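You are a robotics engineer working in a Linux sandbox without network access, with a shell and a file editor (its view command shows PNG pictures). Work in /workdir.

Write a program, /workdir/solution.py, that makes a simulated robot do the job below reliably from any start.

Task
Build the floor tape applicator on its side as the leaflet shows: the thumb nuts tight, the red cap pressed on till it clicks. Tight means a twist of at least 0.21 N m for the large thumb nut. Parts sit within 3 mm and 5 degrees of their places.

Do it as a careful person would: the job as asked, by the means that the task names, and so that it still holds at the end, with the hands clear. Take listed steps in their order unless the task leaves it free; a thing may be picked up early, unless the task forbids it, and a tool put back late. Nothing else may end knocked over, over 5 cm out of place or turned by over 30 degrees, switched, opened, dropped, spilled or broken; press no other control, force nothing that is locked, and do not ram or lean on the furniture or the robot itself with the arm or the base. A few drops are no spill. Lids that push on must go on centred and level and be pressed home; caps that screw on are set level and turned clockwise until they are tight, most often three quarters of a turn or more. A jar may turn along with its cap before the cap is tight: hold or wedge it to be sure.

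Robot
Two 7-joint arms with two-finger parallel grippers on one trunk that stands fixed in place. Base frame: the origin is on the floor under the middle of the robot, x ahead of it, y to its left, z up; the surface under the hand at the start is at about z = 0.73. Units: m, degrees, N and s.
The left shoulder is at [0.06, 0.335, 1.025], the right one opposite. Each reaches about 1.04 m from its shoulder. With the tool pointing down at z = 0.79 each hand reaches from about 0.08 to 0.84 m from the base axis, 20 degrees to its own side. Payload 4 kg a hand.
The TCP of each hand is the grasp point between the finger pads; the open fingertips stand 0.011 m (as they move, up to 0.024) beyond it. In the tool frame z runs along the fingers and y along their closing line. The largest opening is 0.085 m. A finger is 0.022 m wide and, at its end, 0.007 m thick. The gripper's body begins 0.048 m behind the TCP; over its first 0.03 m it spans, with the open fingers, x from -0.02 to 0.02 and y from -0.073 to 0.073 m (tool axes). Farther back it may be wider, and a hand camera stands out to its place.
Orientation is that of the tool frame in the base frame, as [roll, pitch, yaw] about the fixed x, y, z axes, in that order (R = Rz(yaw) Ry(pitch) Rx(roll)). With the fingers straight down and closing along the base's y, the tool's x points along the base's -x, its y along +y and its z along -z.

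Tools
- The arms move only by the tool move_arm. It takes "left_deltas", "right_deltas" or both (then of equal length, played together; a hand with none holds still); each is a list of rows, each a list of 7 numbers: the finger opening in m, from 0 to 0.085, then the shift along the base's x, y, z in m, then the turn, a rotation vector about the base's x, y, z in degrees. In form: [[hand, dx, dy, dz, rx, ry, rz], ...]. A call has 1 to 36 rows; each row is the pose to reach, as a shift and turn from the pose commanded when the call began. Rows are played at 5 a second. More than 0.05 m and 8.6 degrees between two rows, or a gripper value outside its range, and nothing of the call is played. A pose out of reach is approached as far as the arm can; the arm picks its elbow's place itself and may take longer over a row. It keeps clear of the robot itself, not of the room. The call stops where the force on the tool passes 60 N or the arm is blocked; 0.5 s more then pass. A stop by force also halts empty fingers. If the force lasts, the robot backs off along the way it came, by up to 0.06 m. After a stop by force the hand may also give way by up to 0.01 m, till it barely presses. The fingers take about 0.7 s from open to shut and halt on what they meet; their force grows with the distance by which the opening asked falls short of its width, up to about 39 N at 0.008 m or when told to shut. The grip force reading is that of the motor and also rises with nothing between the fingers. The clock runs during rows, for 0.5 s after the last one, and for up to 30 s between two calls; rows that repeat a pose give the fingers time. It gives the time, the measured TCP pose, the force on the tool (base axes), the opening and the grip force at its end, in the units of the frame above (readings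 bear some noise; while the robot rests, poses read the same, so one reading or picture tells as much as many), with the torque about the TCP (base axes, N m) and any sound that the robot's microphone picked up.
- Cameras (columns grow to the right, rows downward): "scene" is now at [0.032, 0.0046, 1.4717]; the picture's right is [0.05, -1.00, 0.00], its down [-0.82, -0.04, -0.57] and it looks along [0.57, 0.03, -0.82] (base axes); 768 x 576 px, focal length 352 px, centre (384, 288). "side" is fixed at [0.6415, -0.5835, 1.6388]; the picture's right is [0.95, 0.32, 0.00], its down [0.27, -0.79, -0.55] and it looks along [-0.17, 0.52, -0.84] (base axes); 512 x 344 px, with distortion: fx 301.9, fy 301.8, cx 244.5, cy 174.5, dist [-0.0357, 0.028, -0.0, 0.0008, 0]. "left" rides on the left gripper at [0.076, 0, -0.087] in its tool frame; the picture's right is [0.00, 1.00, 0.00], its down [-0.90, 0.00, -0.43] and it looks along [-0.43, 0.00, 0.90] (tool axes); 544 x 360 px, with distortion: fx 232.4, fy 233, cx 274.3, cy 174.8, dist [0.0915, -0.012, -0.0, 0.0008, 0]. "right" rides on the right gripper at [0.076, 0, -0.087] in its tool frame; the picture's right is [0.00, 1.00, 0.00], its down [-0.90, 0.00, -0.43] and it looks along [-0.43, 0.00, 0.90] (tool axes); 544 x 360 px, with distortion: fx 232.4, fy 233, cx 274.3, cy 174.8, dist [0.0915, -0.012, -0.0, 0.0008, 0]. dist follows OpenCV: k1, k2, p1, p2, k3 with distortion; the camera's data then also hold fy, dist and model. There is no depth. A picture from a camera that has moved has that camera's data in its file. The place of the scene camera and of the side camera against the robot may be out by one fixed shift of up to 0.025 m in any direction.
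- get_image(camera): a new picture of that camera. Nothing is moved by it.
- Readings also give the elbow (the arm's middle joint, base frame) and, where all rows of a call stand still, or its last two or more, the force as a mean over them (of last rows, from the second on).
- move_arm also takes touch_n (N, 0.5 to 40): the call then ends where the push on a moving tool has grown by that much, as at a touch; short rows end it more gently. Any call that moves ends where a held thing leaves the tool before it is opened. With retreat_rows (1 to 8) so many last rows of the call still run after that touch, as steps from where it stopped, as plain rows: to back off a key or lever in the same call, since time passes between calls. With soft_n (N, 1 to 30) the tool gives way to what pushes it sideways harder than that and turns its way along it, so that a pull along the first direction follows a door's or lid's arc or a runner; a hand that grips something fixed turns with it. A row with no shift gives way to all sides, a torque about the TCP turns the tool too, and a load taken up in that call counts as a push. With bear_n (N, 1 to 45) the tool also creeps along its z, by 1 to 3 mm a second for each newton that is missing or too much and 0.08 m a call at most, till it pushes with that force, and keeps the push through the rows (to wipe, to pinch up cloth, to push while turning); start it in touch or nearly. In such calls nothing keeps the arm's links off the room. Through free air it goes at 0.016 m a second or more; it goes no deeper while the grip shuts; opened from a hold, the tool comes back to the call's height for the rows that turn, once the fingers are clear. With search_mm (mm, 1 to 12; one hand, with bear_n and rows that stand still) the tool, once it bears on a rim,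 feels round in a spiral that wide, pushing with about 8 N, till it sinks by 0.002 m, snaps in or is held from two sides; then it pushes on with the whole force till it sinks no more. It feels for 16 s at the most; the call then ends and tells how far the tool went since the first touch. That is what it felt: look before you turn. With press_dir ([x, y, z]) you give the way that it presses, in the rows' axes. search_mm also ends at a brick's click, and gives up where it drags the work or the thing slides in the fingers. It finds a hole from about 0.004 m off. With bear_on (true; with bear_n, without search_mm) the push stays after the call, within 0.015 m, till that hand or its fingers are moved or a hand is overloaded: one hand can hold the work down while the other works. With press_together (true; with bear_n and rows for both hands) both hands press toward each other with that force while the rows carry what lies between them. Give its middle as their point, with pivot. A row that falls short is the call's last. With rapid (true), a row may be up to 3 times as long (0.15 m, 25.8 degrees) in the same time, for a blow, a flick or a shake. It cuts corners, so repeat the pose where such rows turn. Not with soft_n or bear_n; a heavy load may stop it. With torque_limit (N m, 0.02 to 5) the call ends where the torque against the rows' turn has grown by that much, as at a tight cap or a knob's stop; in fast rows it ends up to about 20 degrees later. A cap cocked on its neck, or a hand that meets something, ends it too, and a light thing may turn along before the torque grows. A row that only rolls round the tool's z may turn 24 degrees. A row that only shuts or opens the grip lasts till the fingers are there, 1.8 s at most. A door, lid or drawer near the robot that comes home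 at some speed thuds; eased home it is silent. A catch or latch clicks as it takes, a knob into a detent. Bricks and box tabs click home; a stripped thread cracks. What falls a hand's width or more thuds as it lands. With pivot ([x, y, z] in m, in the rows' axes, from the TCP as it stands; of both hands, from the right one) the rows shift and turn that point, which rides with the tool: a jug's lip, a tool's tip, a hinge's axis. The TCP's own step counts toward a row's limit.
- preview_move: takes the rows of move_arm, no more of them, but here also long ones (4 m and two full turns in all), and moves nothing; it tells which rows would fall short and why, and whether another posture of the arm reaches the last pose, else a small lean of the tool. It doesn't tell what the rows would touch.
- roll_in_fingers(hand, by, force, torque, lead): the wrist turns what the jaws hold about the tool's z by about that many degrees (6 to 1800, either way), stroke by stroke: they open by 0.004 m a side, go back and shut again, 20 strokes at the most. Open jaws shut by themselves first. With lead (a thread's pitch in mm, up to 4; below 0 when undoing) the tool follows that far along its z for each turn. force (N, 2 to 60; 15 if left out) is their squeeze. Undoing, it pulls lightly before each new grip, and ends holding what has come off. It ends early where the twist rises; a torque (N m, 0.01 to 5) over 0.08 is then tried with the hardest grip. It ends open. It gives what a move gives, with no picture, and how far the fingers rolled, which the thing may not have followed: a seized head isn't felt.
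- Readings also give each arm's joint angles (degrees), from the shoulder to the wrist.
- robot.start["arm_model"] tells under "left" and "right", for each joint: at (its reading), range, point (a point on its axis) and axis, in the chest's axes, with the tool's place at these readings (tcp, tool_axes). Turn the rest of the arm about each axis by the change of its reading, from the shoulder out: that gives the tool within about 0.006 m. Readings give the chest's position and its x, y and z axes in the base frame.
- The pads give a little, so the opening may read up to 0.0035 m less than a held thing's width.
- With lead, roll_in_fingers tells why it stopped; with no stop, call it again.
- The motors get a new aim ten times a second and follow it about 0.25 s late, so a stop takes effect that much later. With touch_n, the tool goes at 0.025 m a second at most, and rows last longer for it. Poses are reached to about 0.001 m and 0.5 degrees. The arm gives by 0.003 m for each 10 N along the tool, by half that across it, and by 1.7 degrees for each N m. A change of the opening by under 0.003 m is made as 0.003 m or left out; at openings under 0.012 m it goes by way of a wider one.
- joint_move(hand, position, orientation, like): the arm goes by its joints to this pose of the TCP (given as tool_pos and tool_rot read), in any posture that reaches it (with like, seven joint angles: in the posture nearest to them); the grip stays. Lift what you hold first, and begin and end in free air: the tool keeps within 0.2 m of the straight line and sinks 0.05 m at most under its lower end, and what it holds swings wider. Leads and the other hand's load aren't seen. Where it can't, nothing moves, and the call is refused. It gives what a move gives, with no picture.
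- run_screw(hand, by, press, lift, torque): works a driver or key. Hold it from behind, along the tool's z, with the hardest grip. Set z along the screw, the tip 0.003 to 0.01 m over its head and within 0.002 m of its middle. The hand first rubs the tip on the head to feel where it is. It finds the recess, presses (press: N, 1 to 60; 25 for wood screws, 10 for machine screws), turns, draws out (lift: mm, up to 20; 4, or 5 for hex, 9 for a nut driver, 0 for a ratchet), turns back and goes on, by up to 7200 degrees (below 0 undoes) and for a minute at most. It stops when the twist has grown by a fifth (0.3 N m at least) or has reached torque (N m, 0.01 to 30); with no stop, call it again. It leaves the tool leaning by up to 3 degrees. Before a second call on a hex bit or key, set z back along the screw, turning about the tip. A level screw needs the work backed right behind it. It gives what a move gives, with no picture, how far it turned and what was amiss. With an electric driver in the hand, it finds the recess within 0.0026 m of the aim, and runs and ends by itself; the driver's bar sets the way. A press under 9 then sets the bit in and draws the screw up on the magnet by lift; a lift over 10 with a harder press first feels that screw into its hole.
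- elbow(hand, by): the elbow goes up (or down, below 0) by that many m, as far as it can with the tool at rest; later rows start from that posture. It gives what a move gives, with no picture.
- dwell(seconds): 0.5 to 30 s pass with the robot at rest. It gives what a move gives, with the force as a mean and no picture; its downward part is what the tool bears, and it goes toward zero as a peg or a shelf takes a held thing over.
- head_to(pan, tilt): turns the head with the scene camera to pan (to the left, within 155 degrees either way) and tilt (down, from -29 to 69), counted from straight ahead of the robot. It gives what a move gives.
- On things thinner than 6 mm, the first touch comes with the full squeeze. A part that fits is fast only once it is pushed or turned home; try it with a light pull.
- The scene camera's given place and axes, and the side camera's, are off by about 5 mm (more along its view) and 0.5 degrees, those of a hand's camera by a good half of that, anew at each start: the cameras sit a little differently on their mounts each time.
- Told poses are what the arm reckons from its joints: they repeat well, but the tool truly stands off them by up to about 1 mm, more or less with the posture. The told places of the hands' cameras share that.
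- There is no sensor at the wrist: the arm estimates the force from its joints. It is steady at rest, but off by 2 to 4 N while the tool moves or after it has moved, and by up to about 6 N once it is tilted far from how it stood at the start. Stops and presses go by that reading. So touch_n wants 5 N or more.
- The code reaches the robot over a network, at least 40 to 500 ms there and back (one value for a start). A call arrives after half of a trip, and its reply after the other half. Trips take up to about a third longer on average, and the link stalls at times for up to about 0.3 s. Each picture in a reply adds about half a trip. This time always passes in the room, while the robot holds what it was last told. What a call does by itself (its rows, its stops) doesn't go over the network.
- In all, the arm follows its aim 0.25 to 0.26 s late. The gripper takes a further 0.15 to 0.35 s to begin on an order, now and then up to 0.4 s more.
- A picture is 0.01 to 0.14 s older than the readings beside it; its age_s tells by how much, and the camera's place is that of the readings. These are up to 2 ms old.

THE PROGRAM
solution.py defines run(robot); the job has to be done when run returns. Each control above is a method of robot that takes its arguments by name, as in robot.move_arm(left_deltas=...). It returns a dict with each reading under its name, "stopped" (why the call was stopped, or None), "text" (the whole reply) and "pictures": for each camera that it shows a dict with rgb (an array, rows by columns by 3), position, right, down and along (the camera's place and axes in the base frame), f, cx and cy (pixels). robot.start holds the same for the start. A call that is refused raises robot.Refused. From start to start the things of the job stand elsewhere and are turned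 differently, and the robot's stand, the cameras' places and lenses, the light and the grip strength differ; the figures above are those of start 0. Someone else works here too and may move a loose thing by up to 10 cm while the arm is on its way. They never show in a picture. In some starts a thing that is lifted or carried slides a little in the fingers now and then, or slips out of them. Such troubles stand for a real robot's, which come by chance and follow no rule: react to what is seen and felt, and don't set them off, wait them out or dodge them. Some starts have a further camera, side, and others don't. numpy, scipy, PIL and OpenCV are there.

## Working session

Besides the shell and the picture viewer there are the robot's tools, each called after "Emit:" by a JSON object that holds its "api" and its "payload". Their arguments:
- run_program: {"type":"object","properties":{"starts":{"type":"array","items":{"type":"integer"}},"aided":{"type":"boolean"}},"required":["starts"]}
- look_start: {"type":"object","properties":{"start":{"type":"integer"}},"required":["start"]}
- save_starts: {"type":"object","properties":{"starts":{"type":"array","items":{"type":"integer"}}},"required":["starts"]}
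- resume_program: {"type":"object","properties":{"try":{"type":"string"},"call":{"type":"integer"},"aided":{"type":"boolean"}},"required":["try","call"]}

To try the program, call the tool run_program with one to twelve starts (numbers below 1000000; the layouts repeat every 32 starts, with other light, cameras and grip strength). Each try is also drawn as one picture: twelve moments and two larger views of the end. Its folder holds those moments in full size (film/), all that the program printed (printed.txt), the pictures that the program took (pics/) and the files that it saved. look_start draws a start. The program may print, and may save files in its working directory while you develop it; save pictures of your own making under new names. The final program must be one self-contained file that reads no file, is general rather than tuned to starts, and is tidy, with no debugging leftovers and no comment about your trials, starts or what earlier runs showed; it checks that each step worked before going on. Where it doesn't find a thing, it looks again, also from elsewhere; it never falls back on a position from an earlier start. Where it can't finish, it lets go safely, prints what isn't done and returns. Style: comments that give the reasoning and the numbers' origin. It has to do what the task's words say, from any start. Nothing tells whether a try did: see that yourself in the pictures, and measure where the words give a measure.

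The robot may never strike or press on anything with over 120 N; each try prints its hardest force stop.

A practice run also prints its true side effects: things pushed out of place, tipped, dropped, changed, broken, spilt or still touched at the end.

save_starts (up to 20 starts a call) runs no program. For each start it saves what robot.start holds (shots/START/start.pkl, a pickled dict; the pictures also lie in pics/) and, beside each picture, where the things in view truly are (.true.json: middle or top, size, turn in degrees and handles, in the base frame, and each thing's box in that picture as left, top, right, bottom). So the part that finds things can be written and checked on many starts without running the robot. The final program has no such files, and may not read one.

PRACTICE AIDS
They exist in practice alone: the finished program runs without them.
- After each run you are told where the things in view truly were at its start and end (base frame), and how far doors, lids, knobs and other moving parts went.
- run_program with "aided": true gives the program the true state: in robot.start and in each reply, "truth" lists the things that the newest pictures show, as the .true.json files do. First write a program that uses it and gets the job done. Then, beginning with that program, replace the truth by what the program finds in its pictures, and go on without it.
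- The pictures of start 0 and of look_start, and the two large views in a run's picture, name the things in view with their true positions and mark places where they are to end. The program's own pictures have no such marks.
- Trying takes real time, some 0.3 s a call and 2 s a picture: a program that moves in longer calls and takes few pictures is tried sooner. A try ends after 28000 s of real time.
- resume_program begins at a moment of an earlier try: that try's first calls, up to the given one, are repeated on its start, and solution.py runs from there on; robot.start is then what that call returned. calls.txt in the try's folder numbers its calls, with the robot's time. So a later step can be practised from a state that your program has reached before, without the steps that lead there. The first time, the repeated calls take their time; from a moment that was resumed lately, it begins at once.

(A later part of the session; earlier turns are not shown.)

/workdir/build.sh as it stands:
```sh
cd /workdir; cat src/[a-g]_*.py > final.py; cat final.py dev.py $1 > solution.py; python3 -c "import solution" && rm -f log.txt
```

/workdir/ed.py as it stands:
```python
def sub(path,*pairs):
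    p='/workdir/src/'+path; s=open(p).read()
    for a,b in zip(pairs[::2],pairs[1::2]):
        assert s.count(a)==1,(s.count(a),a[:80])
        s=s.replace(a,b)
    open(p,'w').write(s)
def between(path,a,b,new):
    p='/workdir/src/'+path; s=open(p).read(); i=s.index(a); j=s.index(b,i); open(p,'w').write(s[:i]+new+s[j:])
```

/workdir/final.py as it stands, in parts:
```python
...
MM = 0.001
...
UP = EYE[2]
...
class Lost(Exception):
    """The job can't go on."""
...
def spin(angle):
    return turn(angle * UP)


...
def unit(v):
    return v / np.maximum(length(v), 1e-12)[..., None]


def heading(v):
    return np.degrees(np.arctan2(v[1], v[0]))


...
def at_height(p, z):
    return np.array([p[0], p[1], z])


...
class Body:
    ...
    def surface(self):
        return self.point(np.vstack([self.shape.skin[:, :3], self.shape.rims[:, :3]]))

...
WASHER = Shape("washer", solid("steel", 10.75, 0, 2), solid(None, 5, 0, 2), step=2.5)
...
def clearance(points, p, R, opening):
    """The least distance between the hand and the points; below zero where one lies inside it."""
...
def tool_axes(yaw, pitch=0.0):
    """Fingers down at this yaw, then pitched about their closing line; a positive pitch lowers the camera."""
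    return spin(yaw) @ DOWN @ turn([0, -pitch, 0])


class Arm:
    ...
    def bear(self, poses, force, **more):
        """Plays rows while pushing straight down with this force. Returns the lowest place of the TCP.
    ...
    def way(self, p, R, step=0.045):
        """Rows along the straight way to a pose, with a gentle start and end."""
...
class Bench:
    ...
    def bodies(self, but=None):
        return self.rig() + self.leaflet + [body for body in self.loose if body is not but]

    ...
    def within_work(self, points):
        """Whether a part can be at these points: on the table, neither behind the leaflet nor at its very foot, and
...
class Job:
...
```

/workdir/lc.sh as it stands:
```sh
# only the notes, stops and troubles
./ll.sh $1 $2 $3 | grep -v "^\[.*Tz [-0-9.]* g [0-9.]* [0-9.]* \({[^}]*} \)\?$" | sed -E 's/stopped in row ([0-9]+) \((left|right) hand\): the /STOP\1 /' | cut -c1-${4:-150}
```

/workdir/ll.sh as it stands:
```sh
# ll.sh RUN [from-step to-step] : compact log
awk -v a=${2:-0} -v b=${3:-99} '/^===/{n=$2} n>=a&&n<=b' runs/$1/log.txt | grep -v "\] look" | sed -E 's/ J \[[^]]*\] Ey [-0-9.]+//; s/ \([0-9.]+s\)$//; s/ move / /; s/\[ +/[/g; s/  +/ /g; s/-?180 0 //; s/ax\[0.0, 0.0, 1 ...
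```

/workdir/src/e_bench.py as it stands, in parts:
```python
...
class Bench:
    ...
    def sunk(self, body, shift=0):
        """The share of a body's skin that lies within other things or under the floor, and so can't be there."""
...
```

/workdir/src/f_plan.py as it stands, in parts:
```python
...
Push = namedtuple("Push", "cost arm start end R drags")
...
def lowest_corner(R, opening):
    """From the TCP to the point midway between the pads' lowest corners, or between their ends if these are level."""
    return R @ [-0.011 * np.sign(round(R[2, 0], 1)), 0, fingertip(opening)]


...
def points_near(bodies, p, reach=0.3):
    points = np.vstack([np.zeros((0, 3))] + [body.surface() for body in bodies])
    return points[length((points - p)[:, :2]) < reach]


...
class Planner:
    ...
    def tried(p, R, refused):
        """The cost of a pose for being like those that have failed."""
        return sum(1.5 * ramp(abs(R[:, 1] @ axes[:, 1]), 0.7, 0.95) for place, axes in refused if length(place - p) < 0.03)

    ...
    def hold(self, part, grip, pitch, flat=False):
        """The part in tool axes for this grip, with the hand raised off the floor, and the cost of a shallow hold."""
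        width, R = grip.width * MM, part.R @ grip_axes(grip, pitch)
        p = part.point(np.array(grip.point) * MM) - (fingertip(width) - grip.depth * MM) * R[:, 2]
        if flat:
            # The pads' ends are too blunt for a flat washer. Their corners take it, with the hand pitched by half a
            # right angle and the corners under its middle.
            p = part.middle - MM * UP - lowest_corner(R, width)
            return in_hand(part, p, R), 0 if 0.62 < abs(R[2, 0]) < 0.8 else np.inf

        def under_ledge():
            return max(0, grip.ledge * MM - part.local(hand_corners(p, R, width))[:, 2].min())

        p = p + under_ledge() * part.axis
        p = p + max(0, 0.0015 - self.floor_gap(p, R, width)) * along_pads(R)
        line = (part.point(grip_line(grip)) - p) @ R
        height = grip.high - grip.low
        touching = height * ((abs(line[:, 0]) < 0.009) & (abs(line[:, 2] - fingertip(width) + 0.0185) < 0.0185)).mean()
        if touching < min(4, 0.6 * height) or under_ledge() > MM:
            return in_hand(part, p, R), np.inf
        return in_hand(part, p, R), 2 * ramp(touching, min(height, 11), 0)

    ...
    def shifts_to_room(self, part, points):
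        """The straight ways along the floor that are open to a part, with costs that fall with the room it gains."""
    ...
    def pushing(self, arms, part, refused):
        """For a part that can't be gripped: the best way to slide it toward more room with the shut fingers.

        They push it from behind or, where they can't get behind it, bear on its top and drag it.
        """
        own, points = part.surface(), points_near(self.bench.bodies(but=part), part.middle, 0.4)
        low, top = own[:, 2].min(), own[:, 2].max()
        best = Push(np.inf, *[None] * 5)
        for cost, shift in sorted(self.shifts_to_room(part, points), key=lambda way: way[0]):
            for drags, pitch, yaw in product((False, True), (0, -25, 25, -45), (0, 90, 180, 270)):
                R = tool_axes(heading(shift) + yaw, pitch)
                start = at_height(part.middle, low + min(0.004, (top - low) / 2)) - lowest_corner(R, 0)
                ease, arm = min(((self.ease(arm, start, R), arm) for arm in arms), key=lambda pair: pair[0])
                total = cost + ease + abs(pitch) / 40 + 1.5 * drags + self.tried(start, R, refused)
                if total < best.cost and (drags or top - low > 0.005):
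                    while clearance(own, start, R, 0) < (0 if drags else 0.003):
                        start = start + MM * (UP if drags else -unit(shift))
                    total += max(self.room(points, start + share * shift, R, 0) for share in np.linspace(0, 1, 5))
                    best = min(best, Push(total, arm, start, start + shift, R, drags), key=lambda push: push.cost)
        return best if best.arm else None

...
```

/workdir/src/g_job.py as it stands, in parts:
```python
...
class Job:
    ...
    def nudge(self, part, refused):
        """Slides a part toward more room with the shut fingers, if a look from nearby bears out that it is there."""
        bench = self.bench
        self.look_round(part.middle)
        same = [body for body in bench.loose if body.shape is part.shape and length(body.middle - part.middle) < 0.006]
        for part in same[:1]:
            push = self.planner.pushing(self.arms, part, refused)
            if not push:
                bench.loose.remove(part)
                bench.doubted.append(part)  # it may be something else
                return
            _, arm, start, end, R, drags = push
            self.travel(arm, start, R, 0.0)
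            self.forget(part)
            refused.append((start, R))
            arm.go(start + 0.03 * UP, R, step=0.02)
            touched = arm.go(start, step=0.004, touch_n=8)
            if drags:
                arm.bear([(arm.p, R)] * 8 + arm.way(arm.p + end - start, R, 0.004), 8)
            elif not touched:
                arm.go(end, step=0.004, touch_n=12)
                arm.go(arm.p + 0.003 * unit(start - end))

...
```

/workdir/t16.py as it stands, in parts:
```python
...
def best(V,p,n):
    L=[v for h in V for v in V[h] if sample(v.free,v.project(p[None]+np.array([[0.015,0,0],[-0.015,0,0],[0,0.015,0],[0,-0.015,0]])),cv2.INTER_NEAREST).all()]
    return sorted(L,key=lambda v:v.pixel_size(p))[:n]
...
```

```bash
cd /workdir && export OMP_NUM_THREADS=1 && cat ed.py; cat src/e_bench.py
```

```text
def sub(path,*pairs):
    p='/workdir/src/'+path; s=open(p).read()
    for a,b in zip(pairs[::2],pairs[1::2]):
        assert s.count(a)==1,(s.count(a),a[:80])
        s=s.replace(a,b)
    open(p,'w').write(s)
def between(path,a,b,new):
    p='/workdir/src/'+path; s=open(p).read(); i=s.index(a); j=s.index(b,i); open(p,'w').write(s[:i]+new+s[j:])


# ----------------------------------------------------------------------------------------------------------------------
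# What is on the table
# ----------------------------------------------------------------------------------------------------------------------

MAT_THICKNESS = 0.010
LEAFLET_HEIGHT, LEAFLET_LEAN = 300, 30  # an A3 sheet, in mm, that leans back by so many degrees
WALL_ROOM = 0.15  # the hand's camera sweeps 0.1 m round the fingers
SUPPORTS = {WASHER: 0.008, FRAME: 0.008, HANDLE: 0.0}  # how far the supports that these are laid out on raise them
HANDLE_SAG = 11  # without its support the handle tips till the end of its grip is on the floor
# The tilts at which a part can come to rest: upright, on its side, upside down. Large and plain ones come first, so
# that they are accounted for when the small ones are looked for.
RESTS = {FRAME: (0,), TAPE: (0, 90), HUB: (0, 75, 155, 180), PRESSURE: (0, 90), HANDLE: (0, 90),
         DISC: (0, 155, 180), WHEEL: (0, 90), GUIDE: (0, 90), CAP: (0, 90, 180), WASHER: (0,), NUT: (0, 90),
         SPACER: (0, 90)}
LEDGES = (0.012, 0.03, 0.05, 0.07, 0.094)  # heights at which a fallen part may lie on the rig
FOUND = 0.75  # parts score 0.85 to 1.9, stray shadows and edges about 0.6
ALIKE_BOTH_WAYS_UP = (TAPE, PRESSURE, HANDLE, WHEEL, GUIDE, NUT, WASHER, SPACER)


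def find_base(views, cells):
    """The base frame, on a mat at the cells' height: of the two orange frames, the one with a lug at L."""
    model, top = Body(BASE, cells[0, 0]), cells + BASE.height * UP
    image = overhead(views, "orange", top)
    for base, score in match_plan(image, cells, model, "orange", range(0, 360, 3), 8):
        lug = length(top - base.point(np.append(STUDS["L"][:2], 12) * MM)) < 0.008
        if score > 0.33 and lug.any() and image[lug].mean() > 0.5:
            return base
    return None


def largest_patch(mask, cells):
    labels = ndimage.label(ndimage.binary_opening(mask, iterations=3))[0]
    return cells[labels == 1 + np.bincount(labels.ravel(), minlength=2)[1:].argmax()]


def rectangle_round(points):
    centre, size, angle = cv2.minAreaRect(np.float32(points[:, :2]))
    return np.append(centre, 0), spin(angle), (np.array(size) + CELL) / 2


def beyond(rectangle, points):
    centre, axes, half = rectangle
    return (abs((points - centre) @ axes)[..., :2] - half).max(-1)


class Bench:
    """The mat, the leaflet, the rig (the base frame with the parts that are on it) and the loose parts."""

    def __init__(self, base):
        self.base, self.mounted, self.loose = base, [], []
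        self.mat_z = base.p[2]
        self.mat = self.table = self.bare = None
        self.leaflet, self.doubted = [], []

    def studs(self):
        return [Body(shape, self.base.p, self.base.R) for shape in STUD_SHAPES.values()]

    def rig(self):
        return [self.base, *self.studs(), *map(self.base.carry, self.mounted)]

    def bodies(self, but=None):
        return self.rig() + self.leaflet + [body for body in self.loose if body is not but]

    def learn_mat_colour(self, views):
        """The mat's colour in a camera: the median over the ground round the base frame, most of which is bare."""
        ground = cells_round(at_height(self.base.middle, self.mat_z), (0.1, 0.2))[::3, ::3]
        views[0].camera.mat = np.median(np.vstack([
            sample(view.tint, view.project(ground))[sample(view.unexplained(self.rig()), view.project(ground)) > 0]
            for view in views]), 0)

    def whole_table(self):
        return cells_round(at_height(self.base.middle, self.mat_z), (0.36, 0.66))

    def map_table(self, views):
        cells = self.whole_table()
        bare = overhead(views, "mat", cells) > 0.5
        self.mat = rectangle_round(largest_patch(bare, cells))
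        self.bare = cells, bare
        cells = cells - MAT_THICKNESS * UP
        self.table = rectangle_round(largest_patch((overhead(views, "wood", cells) > 0.4) | (beyond(self.mat, cells) < 0.01), cells))
        # The leaflet is the large white patch behind the rig. Seen from the front, that patch begins at its foot: the
        # side of its outline that shows the most length toward the robot.
        white = (overhead(views, "white", cells) > 0.5) & (beyond(self.mat, cells) > -0.06) & (cells[..., 0] > self.base.middle[0])
        patch = largest_patch(ndimage.binary_closing(white, iterations=2), cells)
        if len(patch) * CELL ** 2 > 0.008:
            corners = cv2.approxPolyDP(cv2.convexHull(np.float32(patch[:, :2])), 0.004, True)[:, 0]
            sides = np.roll(corners, -1, 0) - corners
            i = sides[:, 1].argmin()
            half = length(sides[i]) / 2 / MM + 8
            sheet = Shape("leaflet", solid("white", 1, 0, LEAFLET_HEIGHT, (0, -half), (0, half)), step=10)
            self.leaflet = [Body(sheet, at_height(corners[i] + sides[i] / 2, cells[0, 0, 2]),
                                 spin(heading(sides[i]) + 90) @ turn([0, LEAFLET_LEAN, 0]))]

    def add_bare_places(self):
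        """Counts the mat under the loose parts as bare, unless they are laid out on pegs or supports, which stay."""
        cells, bare = self.bare
        for body in self.loose:
            if body.shape not in (FRAME, HANDLE, GUIDE, PRESSURE, WASHER):
                bare |= (length((cells - body.middle)[..., :2]) < body.shape.reach + 0.01) & (beyond(self.mat, cells) < 0)

    def floor(self, points, margin=0.0):
        return self.mat_z - MAT_THICKNESS * (beyond(self.mat, points) > margin)

    def off_wall(self, points):
        """How far points are from the wall, which runs along the table's left edge."""
        centre, axes, half = self.table
        return centre[1] + abs(axes[1, :2]) @ half - points[..., 1]

    def within_work(self, points):
        """Whether a part can be at these points: on the table, neither behind the leaflet nor at its very foot, and
        not among the other people's things along the wall."""
        clear = (beyond(self.table, points) < -0.005) & (self.off_wall(points) > WALL_ROOM)
        for sheet in self.leaflet:
            q = (points - sheet.p) @ sheet.R
            clear &= (q[..., 0] < -0.008) | (abs(q[..., 1]) > sheet.shape.solids[0].b[1] + 0.02)
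        return clear

    def settled(self, body, supported=False):
        """The body as it comes to rest at its place: level, or tipped over the mat's edge where that lowers it most."""
        lift = SUPPORTS[body.shape] if supported else 0.0

        def rested(body):
            points = body.point(body.shape.rims[:, :3])
            return body.moved((lift + (self.floor(points) - points[:, 2]).max()) * UP)

        tilt = angle_between(body.axis, UP)
        rests = np.abs(RESTS[body.shape] + (180,) * (body.shape in ALIKE_BOTH_WAYS_UP))
        rest = rests[abs(rests - tilt).argmin()]
        body = body.moved(0, turn(unit(np.cross(UP, body.axis)) * (rest - tilt)))
        if body.shape is CAP and rest == 180:
            lift += CAP_HEIGHT * MM - CAP.height
        if body.shape is HANDLE:
            along = body.R[:, 0]
            sag = 90 + HANDLE_SAG * (rest != 90 and not supported) - angle_between(along, UP)
            body = body.moved(0, turn(unit(np.cross(UP, along)) * sag))
        if not 0 < beyond(self.mat, body.middle) < body.shape.reach:
            return rested(body)
        edge = np.cross(UP, unit(beyond(self.mat, body.middle + MM * EYE) - beyond(self.mat, body.middle)))
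        return min((rested(body.moved(0, turn(edge * angle))) for angle in range(0, 42, 2)), key=lambda b: b.middle[2])

    def sunk(self, body, shift=0):
        """The share of a body's skin that lies within other things or under the floor, and so can't be there."""
        skin = body.shape.skin
        points = body.point(skin[:, :3] - MM * skin[:, 3:6]) + shift
        within = points[:, 2] < self.floor(points)
        for other in self.bodies(but=body):
            if length(other.middle - body.middle - shift) < other.shape.reach + body.shape.reach:
                local = other.local(points)
                within |= inside(other.shape.solids, local) & ~inside(TAPE.solids[1:] * (other.shape is TAPE), local)
        return within.mean()

    @staticmethod
    def best_views(views, body, others, count=4):
        """The views that show most of the body, from near and through the middle of the lens, with their masks."""
        def worth(view):
            shown = sample(view.free, view.project(body.point(body.shape.rims[:, :3])), cv2.INTER_NEAREST).mean()
            return (shown > 0.4) * shown ** 2 / length(view.p - body.middle)

        views = [view for view in sorted(views, key=worth, reverse=True)[:count] if worth(view) > 0]
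        return views, [view.unexplained(others, body) for view in views]

    def in_sight(self, body, views, others):
        """The largest share of a body that any view shows clear of the others."""
        points = body.point(body.shape.skin[:, :3])
        return max([0.0] + [sample(mask, view.project(points), cv2.INTER_NEAREST).mean()
                            for view, mask in zip(*self.best_views(views, body, others))])

    def measure(self, body, views, others):
        """Fits a loose part to the views. Returns it with a score from 0 to 2, for its colours and its edges."""
        views, masks = self.best_views(views, body, others)
        if not views:
            return body, 0.0
        # Shadows beside a dark part can look more like it than a slightly missed guess, so several guesses are tried.
        steps = np.arange(-1, 1.01, 1 / round(2.4 + 60 * body.shape.reach)) * (0.006 + 0.15 * body.shape.reach)
        shifts = grid(steps, steps, [0.0]).reshape(-1, 3)
        scores = (likeness(views, masks, body, shifts) - length(shifts)).reshape(len(steps), -1)
        peaks = np.flatnonzero((scores == ndimage.maximum_filter(scores, 3)) & (scores > scores.max() - 0.12))
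        guesses = list(shifts[peaks[np.argsort(-scores.flat[peaks])[:2]]])
        guesses += [np.zeros(3)] * int(length(np.array(guesses)).min() > 0.002)
        others = [other for other in others if length(other.middle - body.middle) < 0.12 + other.shape.reach]
        twist = 5 * (body.shape in (HANDLE, FRAME))
        # One picture can't tell whether a small part lies on the mat, on the table or on a support.
        leap = 0.011 if len(views) > 1 or twist else 0.004
        fits = []
        for guess in map(body.moved, guesses):
            if body.shape is CAP:
                guess = right_way_up(fit(views, guess, (5, 5, 0, 0, 0, 0), others=others)[0], views)
            # Height and tilt are what pictures from above tell least well, so a plain rest on the floor is preferred.
            free, edges = fit(views, guess, (5, 5, 4, 8, 8, twist), others=others, axes=guess.R)
            fits.append((free, edges - 0.15))
            for supported in {False, body.shape in SUPPORTS}:
                rest = self.settled(free if twist else guess, supported)
                if abs(rest.middle[2] - guess.middle[2]) < leap and self.sunk(rest) < 0.04:
                    yaw = 8 * (twist or abs(rest.axis[2]) < 0.95)
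                    fits.append(fit(views, rest, (5, 5, 0, 0, 0, yaw), others=others))
        return max(((body, edges + likeness(views, masks, body)[0]) for body, edges in fits), key=lambda f: f[1])

    def guesses(self, shape, views, cells, others, lift):
        """The part in each of its rests, so far above the floor, where the colours within the cells suggest it."""
        for tilt in RESTS[shape]:
            colour = "white" if shape is WHEEL and tilt == 0 else shape.solids[0].colour
            model = Body(shape, np.zeros(3), turn([tilt, 0, 0]))
            model = model.moved((self.mat_z + lift - model.surface()[:, 2].min()) * UP)
            height = model.point(shape.skin[:, :3])[model.lit(colour), 2].mean() - self.mat_z
            top = cells + UP * (self.floor(cells) + height - cells[..., 2])[..., None]
            yaws = range(0, 360, 3 if shape is FRAME else 15 if shape is HANDLE or tilt % 180 else 360)
            places = match_plan(overhead(views, colour, top, others, model), cells, model, colour, yaws, 12)
            for guess in [body for body, score in places if score > max(0.12, 0.5 * places[0][1])
                          and self.within_work(at_height(body.middle, self.mat_z))][:4]:
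                for flip in (0, 180)[:1 + (shape in (HANDLE, HUB, DISC) and len(yaws) > 1)]:
                    yield guess.moved(0, spin(flip))

    def tumbled(self, body, views, others):
        """Shifts and turns a guess, in ever smaller steps, to where its colours agree best with the views."""
        ways = [*EYE, *-EYE] if body.shape in (HANDLE, FRAME) else None
        for angle in np.array([24, 24, 24, 16, 16, 8, 8, 4]) / (1 + 2 * (body.shape is FRAME)):
            shown, masks = self.best_views(views, body, others)
            shifts = grid(*[[0, -1, 1]] * 3).reshape(-1, 3) * (MM + body.shape.reach * angle / 120)
            trials = [body] + [body.moved(0, turn(angle * way)) for way in ways or (*body.R.T[:2], *-body.R.T[:2])]
            scores = np.array([likeness(shown, masks, trial, shifts) for trial in trials]).ravel()
            trials = [trial.moved(shift) for trial in trials for shift in shifts]
            body = trials[max([0, *np.argsort(-scores)[:10]], key=lambda i: scores[i] - self.sunk(trials[i]))]
        return body

    def find(self, shape, views, cells, others, fallen=False):
        """The best match for a part within the cells, other than the known bodies, and its score.

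        One that has fallen may also lie at any tilt, on the rig or against it.
        """
        def rough(body):
            return likeness(*self.best_views(views, body, others), body)[0] - self.sunk(body)

        def doubt(body):
            # Shadows and the table's edges match a lying shape, or a sliver of one, all too easily. A fit may be up
            # to 5 mm too low without being wrong.
            return (0.1 * (abs(body.axis[2]) < 0.7) + 0.8 * ramp(self.in_sight(body, views, others), 0.5, 0.1)
                    + 2 * self.sunk(body, 0.005 * UP))

        guesses = [self.settled(guess, shape in SUPPORTS)
                   for guess in self.guesses(shape, views, cells, others, SUPPORTS.get(shape, 0))]
        if fallen:
            round_rig = cells_round(self.base.middle, 0.16 + shape.reach)
            aloft = [guess for lift in LEDGES for guess in self.guesses(shape, views, round_rig, others, lift)]
            guesses += [self.tumbled(guess, views, others) for guess in sorted(guesses + aloft, key=rough)[-6:]]
        fits = [self.measure(guess, views, others) for guess in guesses]
        return max([(None, 0.0)] + [(body, score - doubt(body)) for body, score in fits], key=lambda f: f[1])

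    def refresh(self, views, near, reach):
        """Measures the loose parts within reach of a point anew. One that isn't where it was is looked for within the
        10 cm that it may have been moved, and forgotten if it isn't there either."""
        gone = []
        for body in [body for body in self.loose if length(body.middle - near) < reach + body.shape.reach]:
            others = self.bodies(but=body)
            if self.in_sight(body, views, others) > 0.5:
                self.loose.remove(body)
                again, score = self.measure(body, views, others)
                (self.loose if score > FOUND else gone).append(again if score > FOUND else body)
        for body in sorted(gone, key=lambda body: list(RESTS).index(body.shape)):
            self.add_found(body.shape, views, cells_round(body.middle, 0.12 + body.shape.reach))

    def add_found(self, shape, views, cells, fallen=False):
        body, score = self.find(shape, views, cells, self.bodies() + self.doubted, fallen)
        if score > FOUND:
            self.loose.append(body)
        return score > FOUND

    def track(self, views, others=()):
        """Measures the rig anew: it stands loose on the mat and may have been nudged or moved."""
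        others = [*others, *(body for body in self.loose if length(body.middle - self.base.middle) < 0.25)]
        # Only parts that sit without play and show clear edges are measured with the base frame.
        riders = [body for body in self.mounted if body.shape not in (TAPE, HANDLE, NUT, CAP, SPACER)]
        others += self.studs() + [self.base.carry(body) for body in self.mounted if body not in riders]
        base = Body(BASE, at_height(self.base.p, self.mat_z), self.base.R)
        base, score = fit(views, base, (4, 4, 0.3, 0, 0, 2), (6, 3, 1.5), others, riders=riders)
        if score < 0.45:  # in its true place it scores 0.5 to 0.95
            top = base.carry(next((body for body in riders if body.shape is FRAME), Body(BASE, np.zeros(3))))
            cells = cells_round(top.middle + top.shape.height / 2 * UP, 0.25)
            image = overhead(views, "orange", cells, [body for body in self.loose if body.shape is FRAME])
            guess = match_plan(image, cells, top, "orange", range(-45, 46, 2))[0][0]
            anew = fit(views, Body(BASE, at_height(guess.p, self.mat_z), guess.R), (6, 6, 0.3, 0, 0, 3), (8, 5, 3, 1.5),
                       riders=riders)
            base, score = max((base, score), anew, key=lambda result: result[1])
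        if score < (0.3 if length(base.middle - self.base.middle) < 0.003 else 0.4):
            raise Trouble("the base frame can't be made out")
        self.base = base
        return score
```

```bash
cd /workdir && export OMP_NUM_THREADS=1 && cat > x.py <<'EOF'
from ed import *
sub('f_plan.py',"0 if 0.62 < abs(R[2, 0]) < 0.8 else np.inf","10 * abs(abs(R[2, 0]) - 0.72) if 0.55 < abs(R[2, 0]) < 0.88 else np.inf",
 "if total < best.cost and (drags or top - low > 0.005):","if total < best.cost and (top - low > 0.005 or not drags):",
 "1.5 * drags","3 * drags")
sub('e_bench.py',"""                    + 2 * self.sunk(body, 0.005 * UP))""","""                    + 2 * self.sunk(body, 0.005 * UP) + 0.5 * (self.sunk(body, -0.015 * UP) == 0))""",
"""            # to 5 mm too low without being wrong.""","""            # to 5 mm too low without being wrong, and nothing floats 15 mm over what is known to lie under it.""")
sub('g_job.py',"""            if drags:
                arm.bear([(arm.p, R)] * 8 + arm.way(arm.p + end - start, R, 0.004), 8)""","""            if drags or part.shape is WASHER:  # the fingers would skim over a washer unless they slid on the floor
                arm.bear([(arm.p, R)] * 8 + arm.way(arm.p + end - start, R, 0.004), 7)""")
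EOF
python3 x.py && ./build.sh && python3 t44.py 2>&1 | sed -n 5,8p
```

```text
027_start12 washer 0.0
   direct (np.float64(5.8), 'left', -36, (0, 0, 1), 0, 4, 6, array([0., 0., 1.])) 2.4s
   spare (np.float64(5.78), 'left', -36, (0, 0, 1), 0, 4, 6, array([0., 0., 1.])) 2.6s
   push (np.float64(6.0), False, array([660.,  17., 766.]), array([-5., 30.,  0.]), array([ 0.,  0., -1.])) 33.0s
```

```bash
cd /workdir && export OMP_NUM_THREADS=1 && cat res.py > res2.py && cat >> res2.py <<'EOF'
_ch=Job.choose; _C=[0]
def _choose(s,step,refused):
    _C[0]+=1
    if _C[0]>7: raise Lost('dev stop')
    return _ch(s,step,refused)
Job.choose=_choose
EOF
./build.sh res2.py
```

```text
(no output)
```

Emit:
{"api": "resume_program", "payload": {"try": "027_start12", "call": 687, "aided": true}}

```text
start 12: the program ran to its end; ended at 1495 s after 129 calls; force stops 0; side effects: none; picture: runs/029_start12/film.png
truly, at the start (base frame, m): applicator wheel middle [0.703, 0.42, 0.748], turned -90.0 degrees; applicator wheel middle [0.725, 0.325, 0.748], turned 153.0 degrees; axle spacer middle [0.725, 0.177, 0.761], turned -31.0 degrees; pressure roller middle [0.455, -0.224, 0.777], turned -49.0 degrees; guide roller middle [0.475, -0.291, 0.777], turned -144.0 degrees; spool disc middle [0.628, -0.23, 0.75], turned -90.0 degrees; blue court tape roll middle [0.486, -0.412, 0.765], turned -147.0 degrees; spool hub middle [0.628, -0.355, 0.765], turned -90.0 degrees; applicator handle middle [0.623, 0.364, 0.777], turned -90.0 degrees; side frame middle [0.496, 0.345, 0.752], turned -90.0 degrees; steel washer middle [0.718, 0.005, 0.749], turned -90.0 degrees; steel washer middle [0.718, -0.05, 0.749], turned -90.0 degrees; steel washer middle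 [0.718, -0.105, 0.749], turned -90.0 degrees; large thumb nut middle [0.78, -0.362, 0.737], turned -139.0 degrees; large thumb nut middle [0.724, -0.214, 0.747], turned 119.0 degrees; large thumb nut middle [0.718, -0.301, 0.747], turned -90.0 degrees
truly, at the end (base frame, m): applicator wheel middle [0.484, 0.098, 0.818], turned -89.0 degrees; applicator wheel middle [0.484, 0.098, 0.76], turned 170.0 degrees; axle spacer middle [0.484, 0.098, 0.789], turned 39.0 degrees; pressure roller middle [0.48, -0.082, 0.789], turned -52.0 degrees; guide roller middle [0.482, -0.007, 0.789], turned 142.0 degrees; blue court tape roll middle [0.58, 0.004, 0.781], turned 161.0 degrees; spool hub middle [0.579, 0.005, 0.801], turned 133.0 degrees; applicator handle middle [0.634, 0.159, 0.789], turned 44.0 degrees; side frame middle [0.533, 0.013, 0.83], turned -89.0 degrees; steel washer middle [0.483, 0.098, 0.835], turned -89.0 degrees; steel washer middle [0.481, -0.082, 0.835], turned -22.0 degrees; steel washer middle [0.637, 0.02, 0.741], turned -22.0 degrees; large thumb nut middle [0.78, -0.362, 0.737], turned -139.0 degrees; large thumb nut middle [0.724, -0.214, 0.747], turned 119.0 degrees; large thumb nut middle [0.718, -0.301, 0.747], turned -90.0 degrees; spool cap middle [0.718, -0.365, 0.749], turned -90.0 degrees
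washer on H: the washer isn't on its stud
washer on H: the left arm was stopped: stopped in row 2 (left hand): the held thing left the tool; the commanded pose is now the measured one
washer on H: the left arm was stopped: stopped in row 2 (left hand): the held thing left the tool; the commanded pose is now the measured one
washer on H: there was no room to grip the washer
washer on H: there was no room to grip the washer
washer on H: there was no room to grip the washer
Stopped: dev stop. Not done: washer on H, red cap on S, thumb nut on A, thumb nut on P, thumb nut on H
```

```bash
cd /workdir && ./ll.sh 029_start12 12 12 | grep -B1 -A1 "# pushing\|choose\|bear_n\|add_found\|!!!" | grep -v "track\|^--" | cut -c1-175 | head -70; grep -n "DISC = \|WASHER = " -A2 src/b_shapes.py
```

```text
 # look_at_seat None
!!! washer on H: the washer isn't on its stud
[696] t1153.6 l [568.7 96.2 940.6] [-36] F [-2.3 1.6 1.1] Tz -0.04 g 85.1 0.1 
 # add_found ('washer', ('washer [656.6 38.3 741.8] ', 'err [0.6 0.3 0.8] T0 y-38.0'))
 # choose washer [656.6 38.3 741.8]  left pitch 36 d4 p6 cost 5.76 direct True err [0.6 0.3 0.8] T0 y-38.0
[705] t1175.2 l [658.9 43.7 901.8] [-180 36 60] F [-1.7 1.5 0.2] Tz 0.09 g 51.2 0.0 
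 # choose washer [656.2 38.7 741.8]  left pitch 36 d4 p6 cost 5.63 direct True err [0.2 0.7 0.8] T0 y-38.0
[707] t1179.6 l [659. 43.3 902.1] [-180 36 60] F [-1.3 2. 0.4] Tz 0.09 g 33.3 0.1 
[711] t1183.6 l [658.4 43.7 767.7] [-180 36 60] F [-2.4 0.4 -0.3] Tz 0.3 g 33.3 0.2 {'touch_n': 8} 
[712] t1185.8 l [659. 43.5 764.9] [180 36 60] F [-6. 5.5 9.3] Tz 0.37 g 33.9 1.8 {'bear_n': 10, 'press_dir': [0, 0, -1]} 
[713] t1188.8 l [660.2 44. 765.6] [180 36 60] F [-3.3 3.1 9.9] Tz -0.02 g 20.3 26.5 {'bear_n': 10, 'press_dir': [0, 0, -1]} 
[714] t1190.5 l [660.3 44.7 767.3] [-180 36 60] F [-1.9 2.9 1.9] Tz 0.21 g 0.0 16.5 stopped in row 2 (left hand): the held thing left the tool; the comman 
!!! washer on H: the left arm was stopped: stopped in row 2 (left hand): the held thing left the tool; the commanded pose is now the measured one
[715] t1192.0 l [660.4 44.8 767.7] [-180 36 60] F [-1.8 2.1 1. ] Tz 0.08 g 9.9 0.0 
 # add_found ('washer', ('washer [656.5 36.3 741.8] ', 'err [0.5 0.3 0.8] T0 y-38.0'))
 # choose washer [656.5 36.3 741.8]  left pitch 36 d4 p3 cost 8.87 direct True err [0.5 0.3 0.8] T0 y-38.0
[727] t1222.9 l [660.1 41.4 901.1] [180 36 60] F [-1.6 2.2 0.5] Tz 0.15 g 51.2 0.1 
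 # choose washer [656.3 36.1 741.2] ax[-0.03, -0.06, 1.0] left pitch -48 d4 p6 cost 7.86 direct True err [0.3 0.1 0.2] T0 y-38.0
[729] t1230.6 l [660.4 43. 902.2] [140 -3 -32] F [-3.2 1.7 1.3] Tz 0.18 g 51.2 0.1 
[735] t1239.4 l [661.1 45. 766.5] [180 -44 -118] F [-0.2 2.2 0.5] Tz 0.01 g 33.3 0.0 {'touch_n': 8} 
[736] t1241.6 l [661.5 44.9 763.8] [180 -44 -118] F [-5.3 3.4 9.9] Tz 0.07 g 33.9 1.9 {'bear_n': 10, 'press_dir': [0, 0, -1]} 
[737] t1244.3 l [662.6 48. 764.6] [180 -44 -118] F [-4.5 7.8 10.2] Tz 0.16 g 0.0 17.3 {'bear_n': 10, 'press_dir': [0, 0, -1]} 
[738] t1246.1 l [662.3 46.1 764.6] [-180 -44 -118] F [-2.1 1.2 0. ] Tz 0.2 g 0.0 21.6 stopped in row 2 (left hand): the held thing left the tool; the comman 
!!! washer on H: the left arm was stopped: stopped in row 2 (left hand): the held thing left the tool; the commanded pose is now the measured one
[739] t1247.4 l [662.6 46.5 764.9] [-180 -44 -118] F [-0.9 2.1 0.3] Tz 0.18 g 9.9 0.0 
 # add_found ('washer', ('washer [654.6 22.3 741.8] ', 'err [-0.4 0.3 0.8] T0 y-43.0'))
[749] t1272.8 l [647.8 53.9 951. ] [10] F [-0.4 0.3 -0.6] Tz -0.06 g 85.1 0.1 
 # pushing (np.float64(5.4), False, array([651., 43., 766.]), array([16., -89., 0.]), array([0., 0., -1.]))
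[759] t1312.7 l [651.2 44. 899.4] [10] F [-0.7 0.5 -1.2] Tz 0.03 g 0.0 19.4 
[761] t1317.1 l [651.3 43.3 765.5] [10] F [-1.6 1.2 -1. ] Tz 0.05 g 0.0 19.8 {'touch_n': 8} 
[762] t1323.8 l [668.6 -40.7 763.4] [-179 0 10] F [-1.5 8.2 8.9] Tz -0.15 g 0.0 19.6 {'bear_n': 7, 'press_dir': [0, 0, -1]} 
[763] t1324.8 l [666.5 -45.1 763.3] [10] F [-1.8 1.7 2.6] Tz -0.03 g 0.0 19.8 
[764] t1325.8 l [666.7 -45. 766.5] [10] F [-0.6 2.4 0. ] Tz -0.12 g 0.0 19.5 
!!! washer on H: there was no room to grip the washer
[765] t1327.2 l [666.7 -45.1 766.7] [10] F [-0.8 2.5 -0.5] Tz -0.12 g 9.9 0.1 
 # add_found ('washer', ('washer [652.6 20.5 741.8] ', 'err [-0.4 -0.5 0.8] T0 y-36.0'))
[777] t1356.0 l [645.1 42.7 950.6] [7] F [-0.8 2.3 -0.7] Tz -0.01 g 85.1 0.0 
 # pushing (np.float64(13.1), False, array([678., 21., 766.]), array([-20., 0., 0.]), array([0., 0., -1.]))
[787] t1403.9 l [678.5 20.6 900.2] [0] F [-1.3 0.8 -0.1] Tz 0.07 g 0.0 21.2 
[789] t1408.3 l [678.1 20.4 766.6] [0] F [-1.1 1.7 0.3] Tz 0.14 g 0.0 21.0 {'touch_n': 8} 
[790] t1411.7 l [663.4 20.7 763.6] [180 -1 0] F [2.3 0.9 6.7] Tz -0.02 g 0.0 22.2 {'bear_n': 7, 'press_dir': [0, 0, -1]} 
[791] t1412.7 l [660.9 21. 763.5] [0] F [1.9 1.9 3.6] Tz 0.01 g 0.0 16.6 
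[793] t1414.6 l [657.9 20.2 766.2] [0] F [-1.5 0.8 0. ] Tz -0.16 g 0.0 21.7 
!!! washer on H: there was no room to grip the washer
[794] t1416.0 l [658. 20.2 766.2] [0] F [-1.3 0.7 0.1] Tz -0.16 g 9.9 0.0 
 # add_found ('washer', ('washer [636.9 20. 741.8] ', 'err [-0.1 0. 0.8] T0 y-22.0'))
[805] t1443.8 l [640.2 43.4 950.9] [9] F [-1.2 1.5 -0.4] Tz 0.01 g 85.1 0.0 
 # pushing None
!!! washer on H: there was no room to grip the washer
!!! Stopped: dev stop. Not done: washer on H, red cap on S, thumb nut on A, thumb nut on P, thumb nut on H
[815] t1492.0 l [463.2 230.5 976.2] [-8] F [-1.7 0.2 0.2] Tz -0.07 g 85.1 0.0 
160:DISC = Shape("spool disc", solid("dark", 45, 0, 4), solid("dark", 10.5, 4, 20), solid("hole", BORE, 0, 20), step=5)
161-GUIDE = Shape("guide roller", solid("white", 11, 0, 74), solid("hole", BORE, 0, 74))
162-WHEEL = Shape("wheel", solid("dark", 29, 3, 13), solid("white", 21, 0, 16), solid(None, BORE, 0, 16))
--
168:WASHER = Shape("washer", solid("steel", 10.75, 0, 2), solid(None, 5, 0, 2), step=2.5)
169-NUT = Shape("thumb nut", solid("dark", 14.5, 2, 14), solid("brass", 6.2, 0, 14), solid(None, 4.05, 0, 14), step=2.5)
170-CAP = Shape("red cap", solid("red", 10, 0, 13.7), solid("hole", 4.2, 0, 12), step=2.5)
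```

```bash
cd /workdir && export OMP_NUM_THREADS=1 && cat > x.py <<'EOF'
from ed import *
between('f_plan.py','    def shifts_to_room','    def retaking','''    def shifts_to_room(self, part, points):
        """The straight ways along the floor that give a part more room, with costs that fall with that room."""
        bench, own, plan, sunk = self.bench, part.surface()[::5], cKDTree(points[:, :2]), self.bench.sunk(part)

        def room(shift):
            gaps = np.minimum(plan.query((own + shift)[:, :2])[0], 0.07)
            return gaps.min() + gaps.mean()

        for angle in range(0, 360, 20):
            for far in np.arange(0.01, 0.095, 0.01):
                shift = far * spin(angle)[:, 0]
                if not bench.within_work(part.middle + 1.5 * shift) or bench.sunk(part, shift) > sunk + 0.02:
                    break
                if far > 0.015 and room(shift) > room(0):
                    yield 10 - 70 * room(shift) + 10 * far, shift

    def pushing(self, arms, part, refused):
        """For a part that can't be gripped: the best way to slide it toward more room with the shut fingers.

        They push it from behind or, where they can't get behind it, bear on its top and roll or drag it.
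        """
        own, points = part.surface(), points_near(self.bench.bodies(but=part), part.middle, 0.4)
        low, top = own[:, 2].min(), own[:, 2].max()
        # The fingers' rounded backs ride over a washer, so only their upright, narrow sides will push one.
        manners = ([False], [0], [0, 180]) if part.shape is WASHER else ([False, True], [0, -25, 25, -45], [0, 90, 180, 270])
        best = Push(np.inf, *[None] * 5)
        for cost, shift in sorted(self.shifts_to_room(part, points), key=lambda way: way[0]):
            for drags, pitch, yaw in product(*manners):
                R = tool_axes(heading(shift) + yaw, pitch)
                start = at_height(part.middle, low + min(0.004, (top - low) / 2)) - lowest_corner(R, 0)
                ease, arm = min(((self.ease(arm, start, R), arm) for arm in arms), key=lambda pair: pair[0])
                total = cost + ease + abs(pitch) / 40 + 3 * drags + self.tried(start, R, refused)
                if total < best.cost:
                    while clearance(own, start, R, 0) < (0 if drags else 0.003):
                        start = start + MM * (UP if drags else -unit(shift))
                    total += max(self.room(points, start + share * shift, R, 0) for share in np.linspace(0, 1, 5))
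                    best = min(best, Push(total, arm, start, start + shift, R, drags), key=lambda push: push.cost)
        return best if best.arm else None

''')
EOF
python3 x.py && ./build.sh && python3 t44.py 2>&1 && MID="243 623,435 607,129" python3 mkres.py 027_start7 7 7 && cat res.py > res2.py && cat >> res2.py <<'EOF'
_ch=Job.choose; _C=[0]
def _choose(s,step,refused):
    _C[0]+=1
    if _C[0]>12: raise Lost('dev stop')
    return _ch(s,step,refused)
Job.choose=_choose
EOF
./build.sh res2.py
```

```text
027_start7 handle 0.0219526285384171
   direct None 0.1s
   spare (np.float64(6.81), 'left', 0, (95, 0, 37), -90, 10, 6, array([-0., -1., -0.])) 9.8s
   push (np.float64(6.0), True, array([586., 180., 800.]), array([45., 78.,  0.]), array([ 0.,  0., -1.])) 28.6s
027_start12 washer 0.0
   direct (np.float64(5.8), 'left', -36, (0, 0, 1), 0, 4, 6, array([0., 0., 1.])) 2.1s
   spare (np.float64(5.78), 'left', -36, (0, 0, 1), 0, 4, 6, array([0., 0., 1.])) 2.2s
   push None 5.9s
027_start15 thumb nut 0.0
   direct None 9.9s
   spare None 10.6s
   push None 23.5s
025_start6 spacer 0.0
   direct None 6.1s
   spare None 8.0s
   push (np.float64(14.2), True, array([558.,  27., 793.]), array([-20.,   0.,   0.]), array([ 0.,  0., -1.])) 11.3s
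0.5925925998333839 Grip(point=(0, 46, 42), depth=6, width=19.7, low=0, high=50, ledge=-999, yaw=0, play=6, cost=0, roll=0) 0.01005250539661059
resume from call 243
```

Emit:
{"api": "resume_program", "payload": {"try": "027_start7", "call": 243, "aided": true}}

```text
start 7: the program ran to its end; ended at 651 s after 91 calls; force stops 0; side effects: none; picture: runs/030_start7/film.png
truly, at the start (base frame, m): applicator wheel middle [0.762, 0.416, 0.745], turned -127.0 degrees; applicator wheel middle [0.769, 0.301, 0.744], turned -175.0 degrees; axle spacer middle [0.684, 0.214, 0.761], turned -48.0 degrees; pressure roller middle [0.523, -0.185, 0.777], turned -90.0 degrees; guide roller middle [0.459, -0.178, 0.777], turned -23.0 degrees; spool disc middle [0.628, -0.23, 0.75], turned -90.0 degrees; blue court tape roll middle [0.476, -0.405, 0.765], turned -37.0 degrees; spool hub middle [0.628, -0.355, 0.765], turned -90.0 degrees; applicator handle middle [0.623, 0.364, 0.777], turned -90.0 degrees; side frame middle [0.496, 0.345, 0.752], turned -90.0 degrees; steel washer middle [0.718, 0.005, 0.749], turned -90.0 degrees; steel washer middle [0.718, -0.05, 0.749], turned -90.0 degrees; steel washer middle [0.718, -0.105, 0.749], turned -90.0 degrees; large thumb nut middle [0.659, -0.062, 0.747], turned 106.0 degrees; large thumb nut middle [0.718, -0.238, 0.747], turned -90.0 degrees; large thumb nut middle [0.718, -0.301, 0.747], turned -90.0 degrees
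truly, at the end (base frame, m): applicator wheel middle [0.489, 0.106, 0.76], turned 161.0 degrees; applicator wheel middle [0.49, 0.106, 0.818], turned 111.0 degrees; axle spacer middle [0.49, 0.105, 0.789], turned -28.0 degrees; pressure roller middle [0.523, -0.185, 0.777], turned -90.0 degrees; guide roller middle [0.499, 0.001, 0.789], turned -21.0 degrees; spool disc middle [0.594, 0.022, 0.762], turned 25.0 degrees; blue court tape roll middle [0.595, 0.021, 0.781], turned -77.0 degrees; spool hub middle [0.594, 0.022, 0.801], turned -54.0 degrees; applicator handle middle [0.632, 0.183, 0.789], turned 52.0 degrees; side frame middle [0.496, 0.345, 0.752], turned -90.0 degrees; steel washer middle [0.718, 0.005, 0.749], turned -90.0 degrees; steel washer middle [0.718, -0.05, 0.749], turned -90.0 degrees; steel washer middle [0.718, -0.105, 0.749], turned -90.0 degrees; large thumb nut middle [0.659, -0.062, 0.747], turned 106.0 degrees; large thumb nut middle [0.718, -0.238, 0.747], turned -90.0 degrees; large thumb nut middle [0.718, -0.301, 0.747], turned -90.0 degrees
handle on H: the base frame can't be made out
Stopped: dev stop. Not done: handle on H, pressure roller on P, side frame on A, washer on A, washer on P, washer on H, red cap on S, thumb nut on A, thumb nut on P, thumb nut on H
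```

```bash
cd /workdir && ./lc.sh 030_start7 7 7 170 | head -60
```

```text
=== 7 handle H call 243 t451.8
 # track [488.9 101.8 740.3] -90.05 q0.81 
 # add_found ('handle', ('handle [587. 180. 757.9] ax[0.49, -0.85, 0.18]', 'err [-0. 2. -2.1] T100 y29.0'))
 # choose handle [587. 180. 757.9] ax[0.49, -0.85, 0.18] left pitch -60 d7 p6 cost 6.08 direct False err [-0. 2. -2.1] T100 y29.0
 # choose handle [587.3 177.6 757. ] ax[0.48, -0.86, 0.17] left pitch -60 d7 p6 cost 5.81 direct False err [0.3 -0.4 -3. ] T100 y29.0
 # take held [-58.9 -16. 46.8] ax[0.866, 0.0, -0.5]
 # measure_held slid[-0. 2. -1.] q1.47 [-60.1 -14.6 47.2] ax[0.868, -0.011, -0.496] err [0.7 0.9 -0.5] T10 y179.0
 # choose handle [539.6 -298.1 773.2] ax[-0.19, 0.0, 0.98] right pitch 0 d12 p6 cost 0.47 direct False err [1.6 -1.1 -29.8] T10 y179.0
 # choose handle [539.9 -301.8 768.9] ax[-0.2, -0.06, 0.98] right pitch 0 d12 p6 cost 0.45 direct False err [-0.1 -0.8 -3.1] T11 y180.0
 # take held [25. -0. 72.9] ax[-0.0, 0.0, -1.0]
 # measure_held slid[2. -1. -3.] q1.48 [24.8 -0.3 72.9] ax[0.012, 0.005, -1.0] err [0.5 -1. -1.9] T10 y-90.0
 # choose handle [619.6 -218.1 773.2] ax[-0.0, -0.19, 0.98] left pitch 36 d12 p6 cost 1.68 direct True err [0.6 -1.1 -32.8] T10 y-90.0
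 # choose handle [618.5 -216.5 769.7] ax[-0.06, -0.2, 0.98] left pitch 36 d12 p6 cost 1.58 direct True err [1.5 0.5 -2.3] T11 y-90.0
 # take held [56.8 -0.3 47.7] ax[-0.585, -0.0, -0.811]
 # measure_held slid[1. 2. -2.] q1.71 [56.3 -0.8 49. ] ax[-0.565, 0.0, -0.825] err [2.2 1. 0.1] T2 y47.0
!!! handle on H: the base frame can't be made out
 # measure_held slid[1. 1. -2.] q1.73 [56. -1. 49.2] ax[-0.56, 0.003, -0.829] err [1.5 1.4 -0.4] T11 y46.0
 # choose handle [651.6 245.9 773.2] ax[0.13, 0.13, 0.98] left pitch 12 d12 p6 cost 0.71 direct True err [1.6 0.9 -30.8] T11 y46.0
 # choose handle [651.5 245.9 769. ] ax[0.17, 0.1, 0.98] left pitch 12 d12 p6 cost 0.80 direct True err [0.5 1.9 -3. ] T11 y46.0
 # take held [37.1 -0. 66.4] ax[-0.208, -0.0, -0.978]
 # measure_held slid[2. -1. -3.] q1.63 [36.8 -1.3 65.2] ax[-0.2, 0.014, -0.98] err [2.2 1.4 -0.5] T1 y45.0
 # track [489.7 107. 740.9] -83.68 q0.65 
 # measure_held slid[2. -1. -2.] q1.77 [37.1 -0.6 65.3] ax[-0.201, 0.01, -0.98] err [1.2 1.9 -0.4] T1 y52.0
 # track [489.8 106.9 740.9] -83.72 q0.82 
 # track [489.8 106.7 740.8] -83.71 q0.65 
 # on_stud 1.43
 # look_at_seat (True, array([-0.8, 0.2, 0.1]), 'err [1.1 1.2 0.9] T1 y52.0')
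!!! Stopped: dev stop. Not done: handle on H, pressure roller on P, side frame on A, washer on A, washer on P, washer on H, red cap on S, thumb nut on A, thumb nut on P, 
```

```bash
cd /workdir && export OMP_NUM_THREADS=1 && ./build.sh && timeout 570 python3 t17.py 9 14 7 2>&1 | cut -c1-200 | tail -30
```

```text
9 frame 1.78/3s  roll 1.62/3s l hub 1.65/7s oller 1.44/3s andle 1.25/8s  disc 1.70/5s wheel 1.74/2s wheel 1.62/2s oller 1.41/2s
  red cap         1.63 [ 680. -419.  739.] tilt 180 [] 2.2s
 asher 1.37/1s asher 1.33/1s asher 1.32/1s b nut 1.56/2s b nut 1.48/2s b nut 1.29/2s pacer 1.40/1s
14 frame 1.83/3s oller 1.53/2s andle 1.16/4s  disc 1.86/2s wheel 1.56/1s wheel 1.52/1s asher 1.78/1s asher 1.73/0s asher 1.62/0s b nut 1.48/2s pacer 1.43/1s
7 frame 1.92/3s oller 1.59/2s andle 1.29/8s  disc 1.93/3s wheel 1.78/1s wheel 1.52/1s asher 1.82/1s asher 1.81/0s asher 1.78/0s b nut 1.60/1s pacer 1.58/1s
```

```bash
cd /workdir && cat t17.py
```

```text
from lib import *
import sys
ORDER=[FRAME,TAPE,HUB,PRESSURE,HANDLE,DISC,WHEEL,WHEEL,GUIDE,CAP,WASHER,WASHER,WASHER,NUT,NUT,NUT,SPACER]
for s in map(int,sys.argv[1:]):
    V=survey_views(s); B=tbodies(s); t0=time.time()
    base=calibrate(V['left'][0].camera,V['left'][:5],B[-1])[0]
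    be=Bench(base)
    for h in V: be.learn_mat_colour(V[h][:5])
    views=sum(V.values(),[]); be.map_table(views)
    c,ax,half=be.mat; print();print(s,end='');(s,'mat',(c-at_height(base.p,0))*1e3,round(heading(ax[:,0]),1),half*2e3,'leaflet',[((l.p-base.p)*1e3,round(heading(l.R[:,0]),1),l.shape.solids[0].b[1]*2e3) for l in be.leaflet],'table',be.table[2]*2e3,round(time.time()-t0,1))
    for sh in ORDER if len(V)>1 else [FRAME,PRESSURE,HANDLE,DISC,WHEEL,WHEEL,WASHER,WASHER,WASHER,NUT,SPACER]:
        t0=time.time(); b,sc=be.find(sh,views,be.whole_table(),be.bodies())
        tb=sorted([t for t in B if t.shape is sh],key=lambda t:length(t.middle-b.middle)) if b else []
        if b and sc>0.8: be.loose.append(b)
        if tb and length(b.middle-tb[0].middle)<0.004 and abs(np.sin(np.radians(angle_between(b.axis,tb[0].axis))))<0.1: print(f' {sh.name[-5:]} {sc:.2f}/{time.time()-t0:.0f}s',end=''); continue
        print(f'\n  {sh.name:16s}{sc:.2f}',b and (b.middle*1e3).round(0),b and f'tilt {angle_between(b.axis,UP):.0f}',tb and (((b.middle-tb[0].middle)*1e3).round(1),round(angle_between(tb[0].axis,UP))),f'{time.time()-t0:.1f}s')
```

```bash
cd /workdir && ./build.sh && rm -rf src_031 && cp -r src src_031 && df -h /workdir | tail -1
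```

```text
/dev/vda        252G  2.5G   79G   4% /
```

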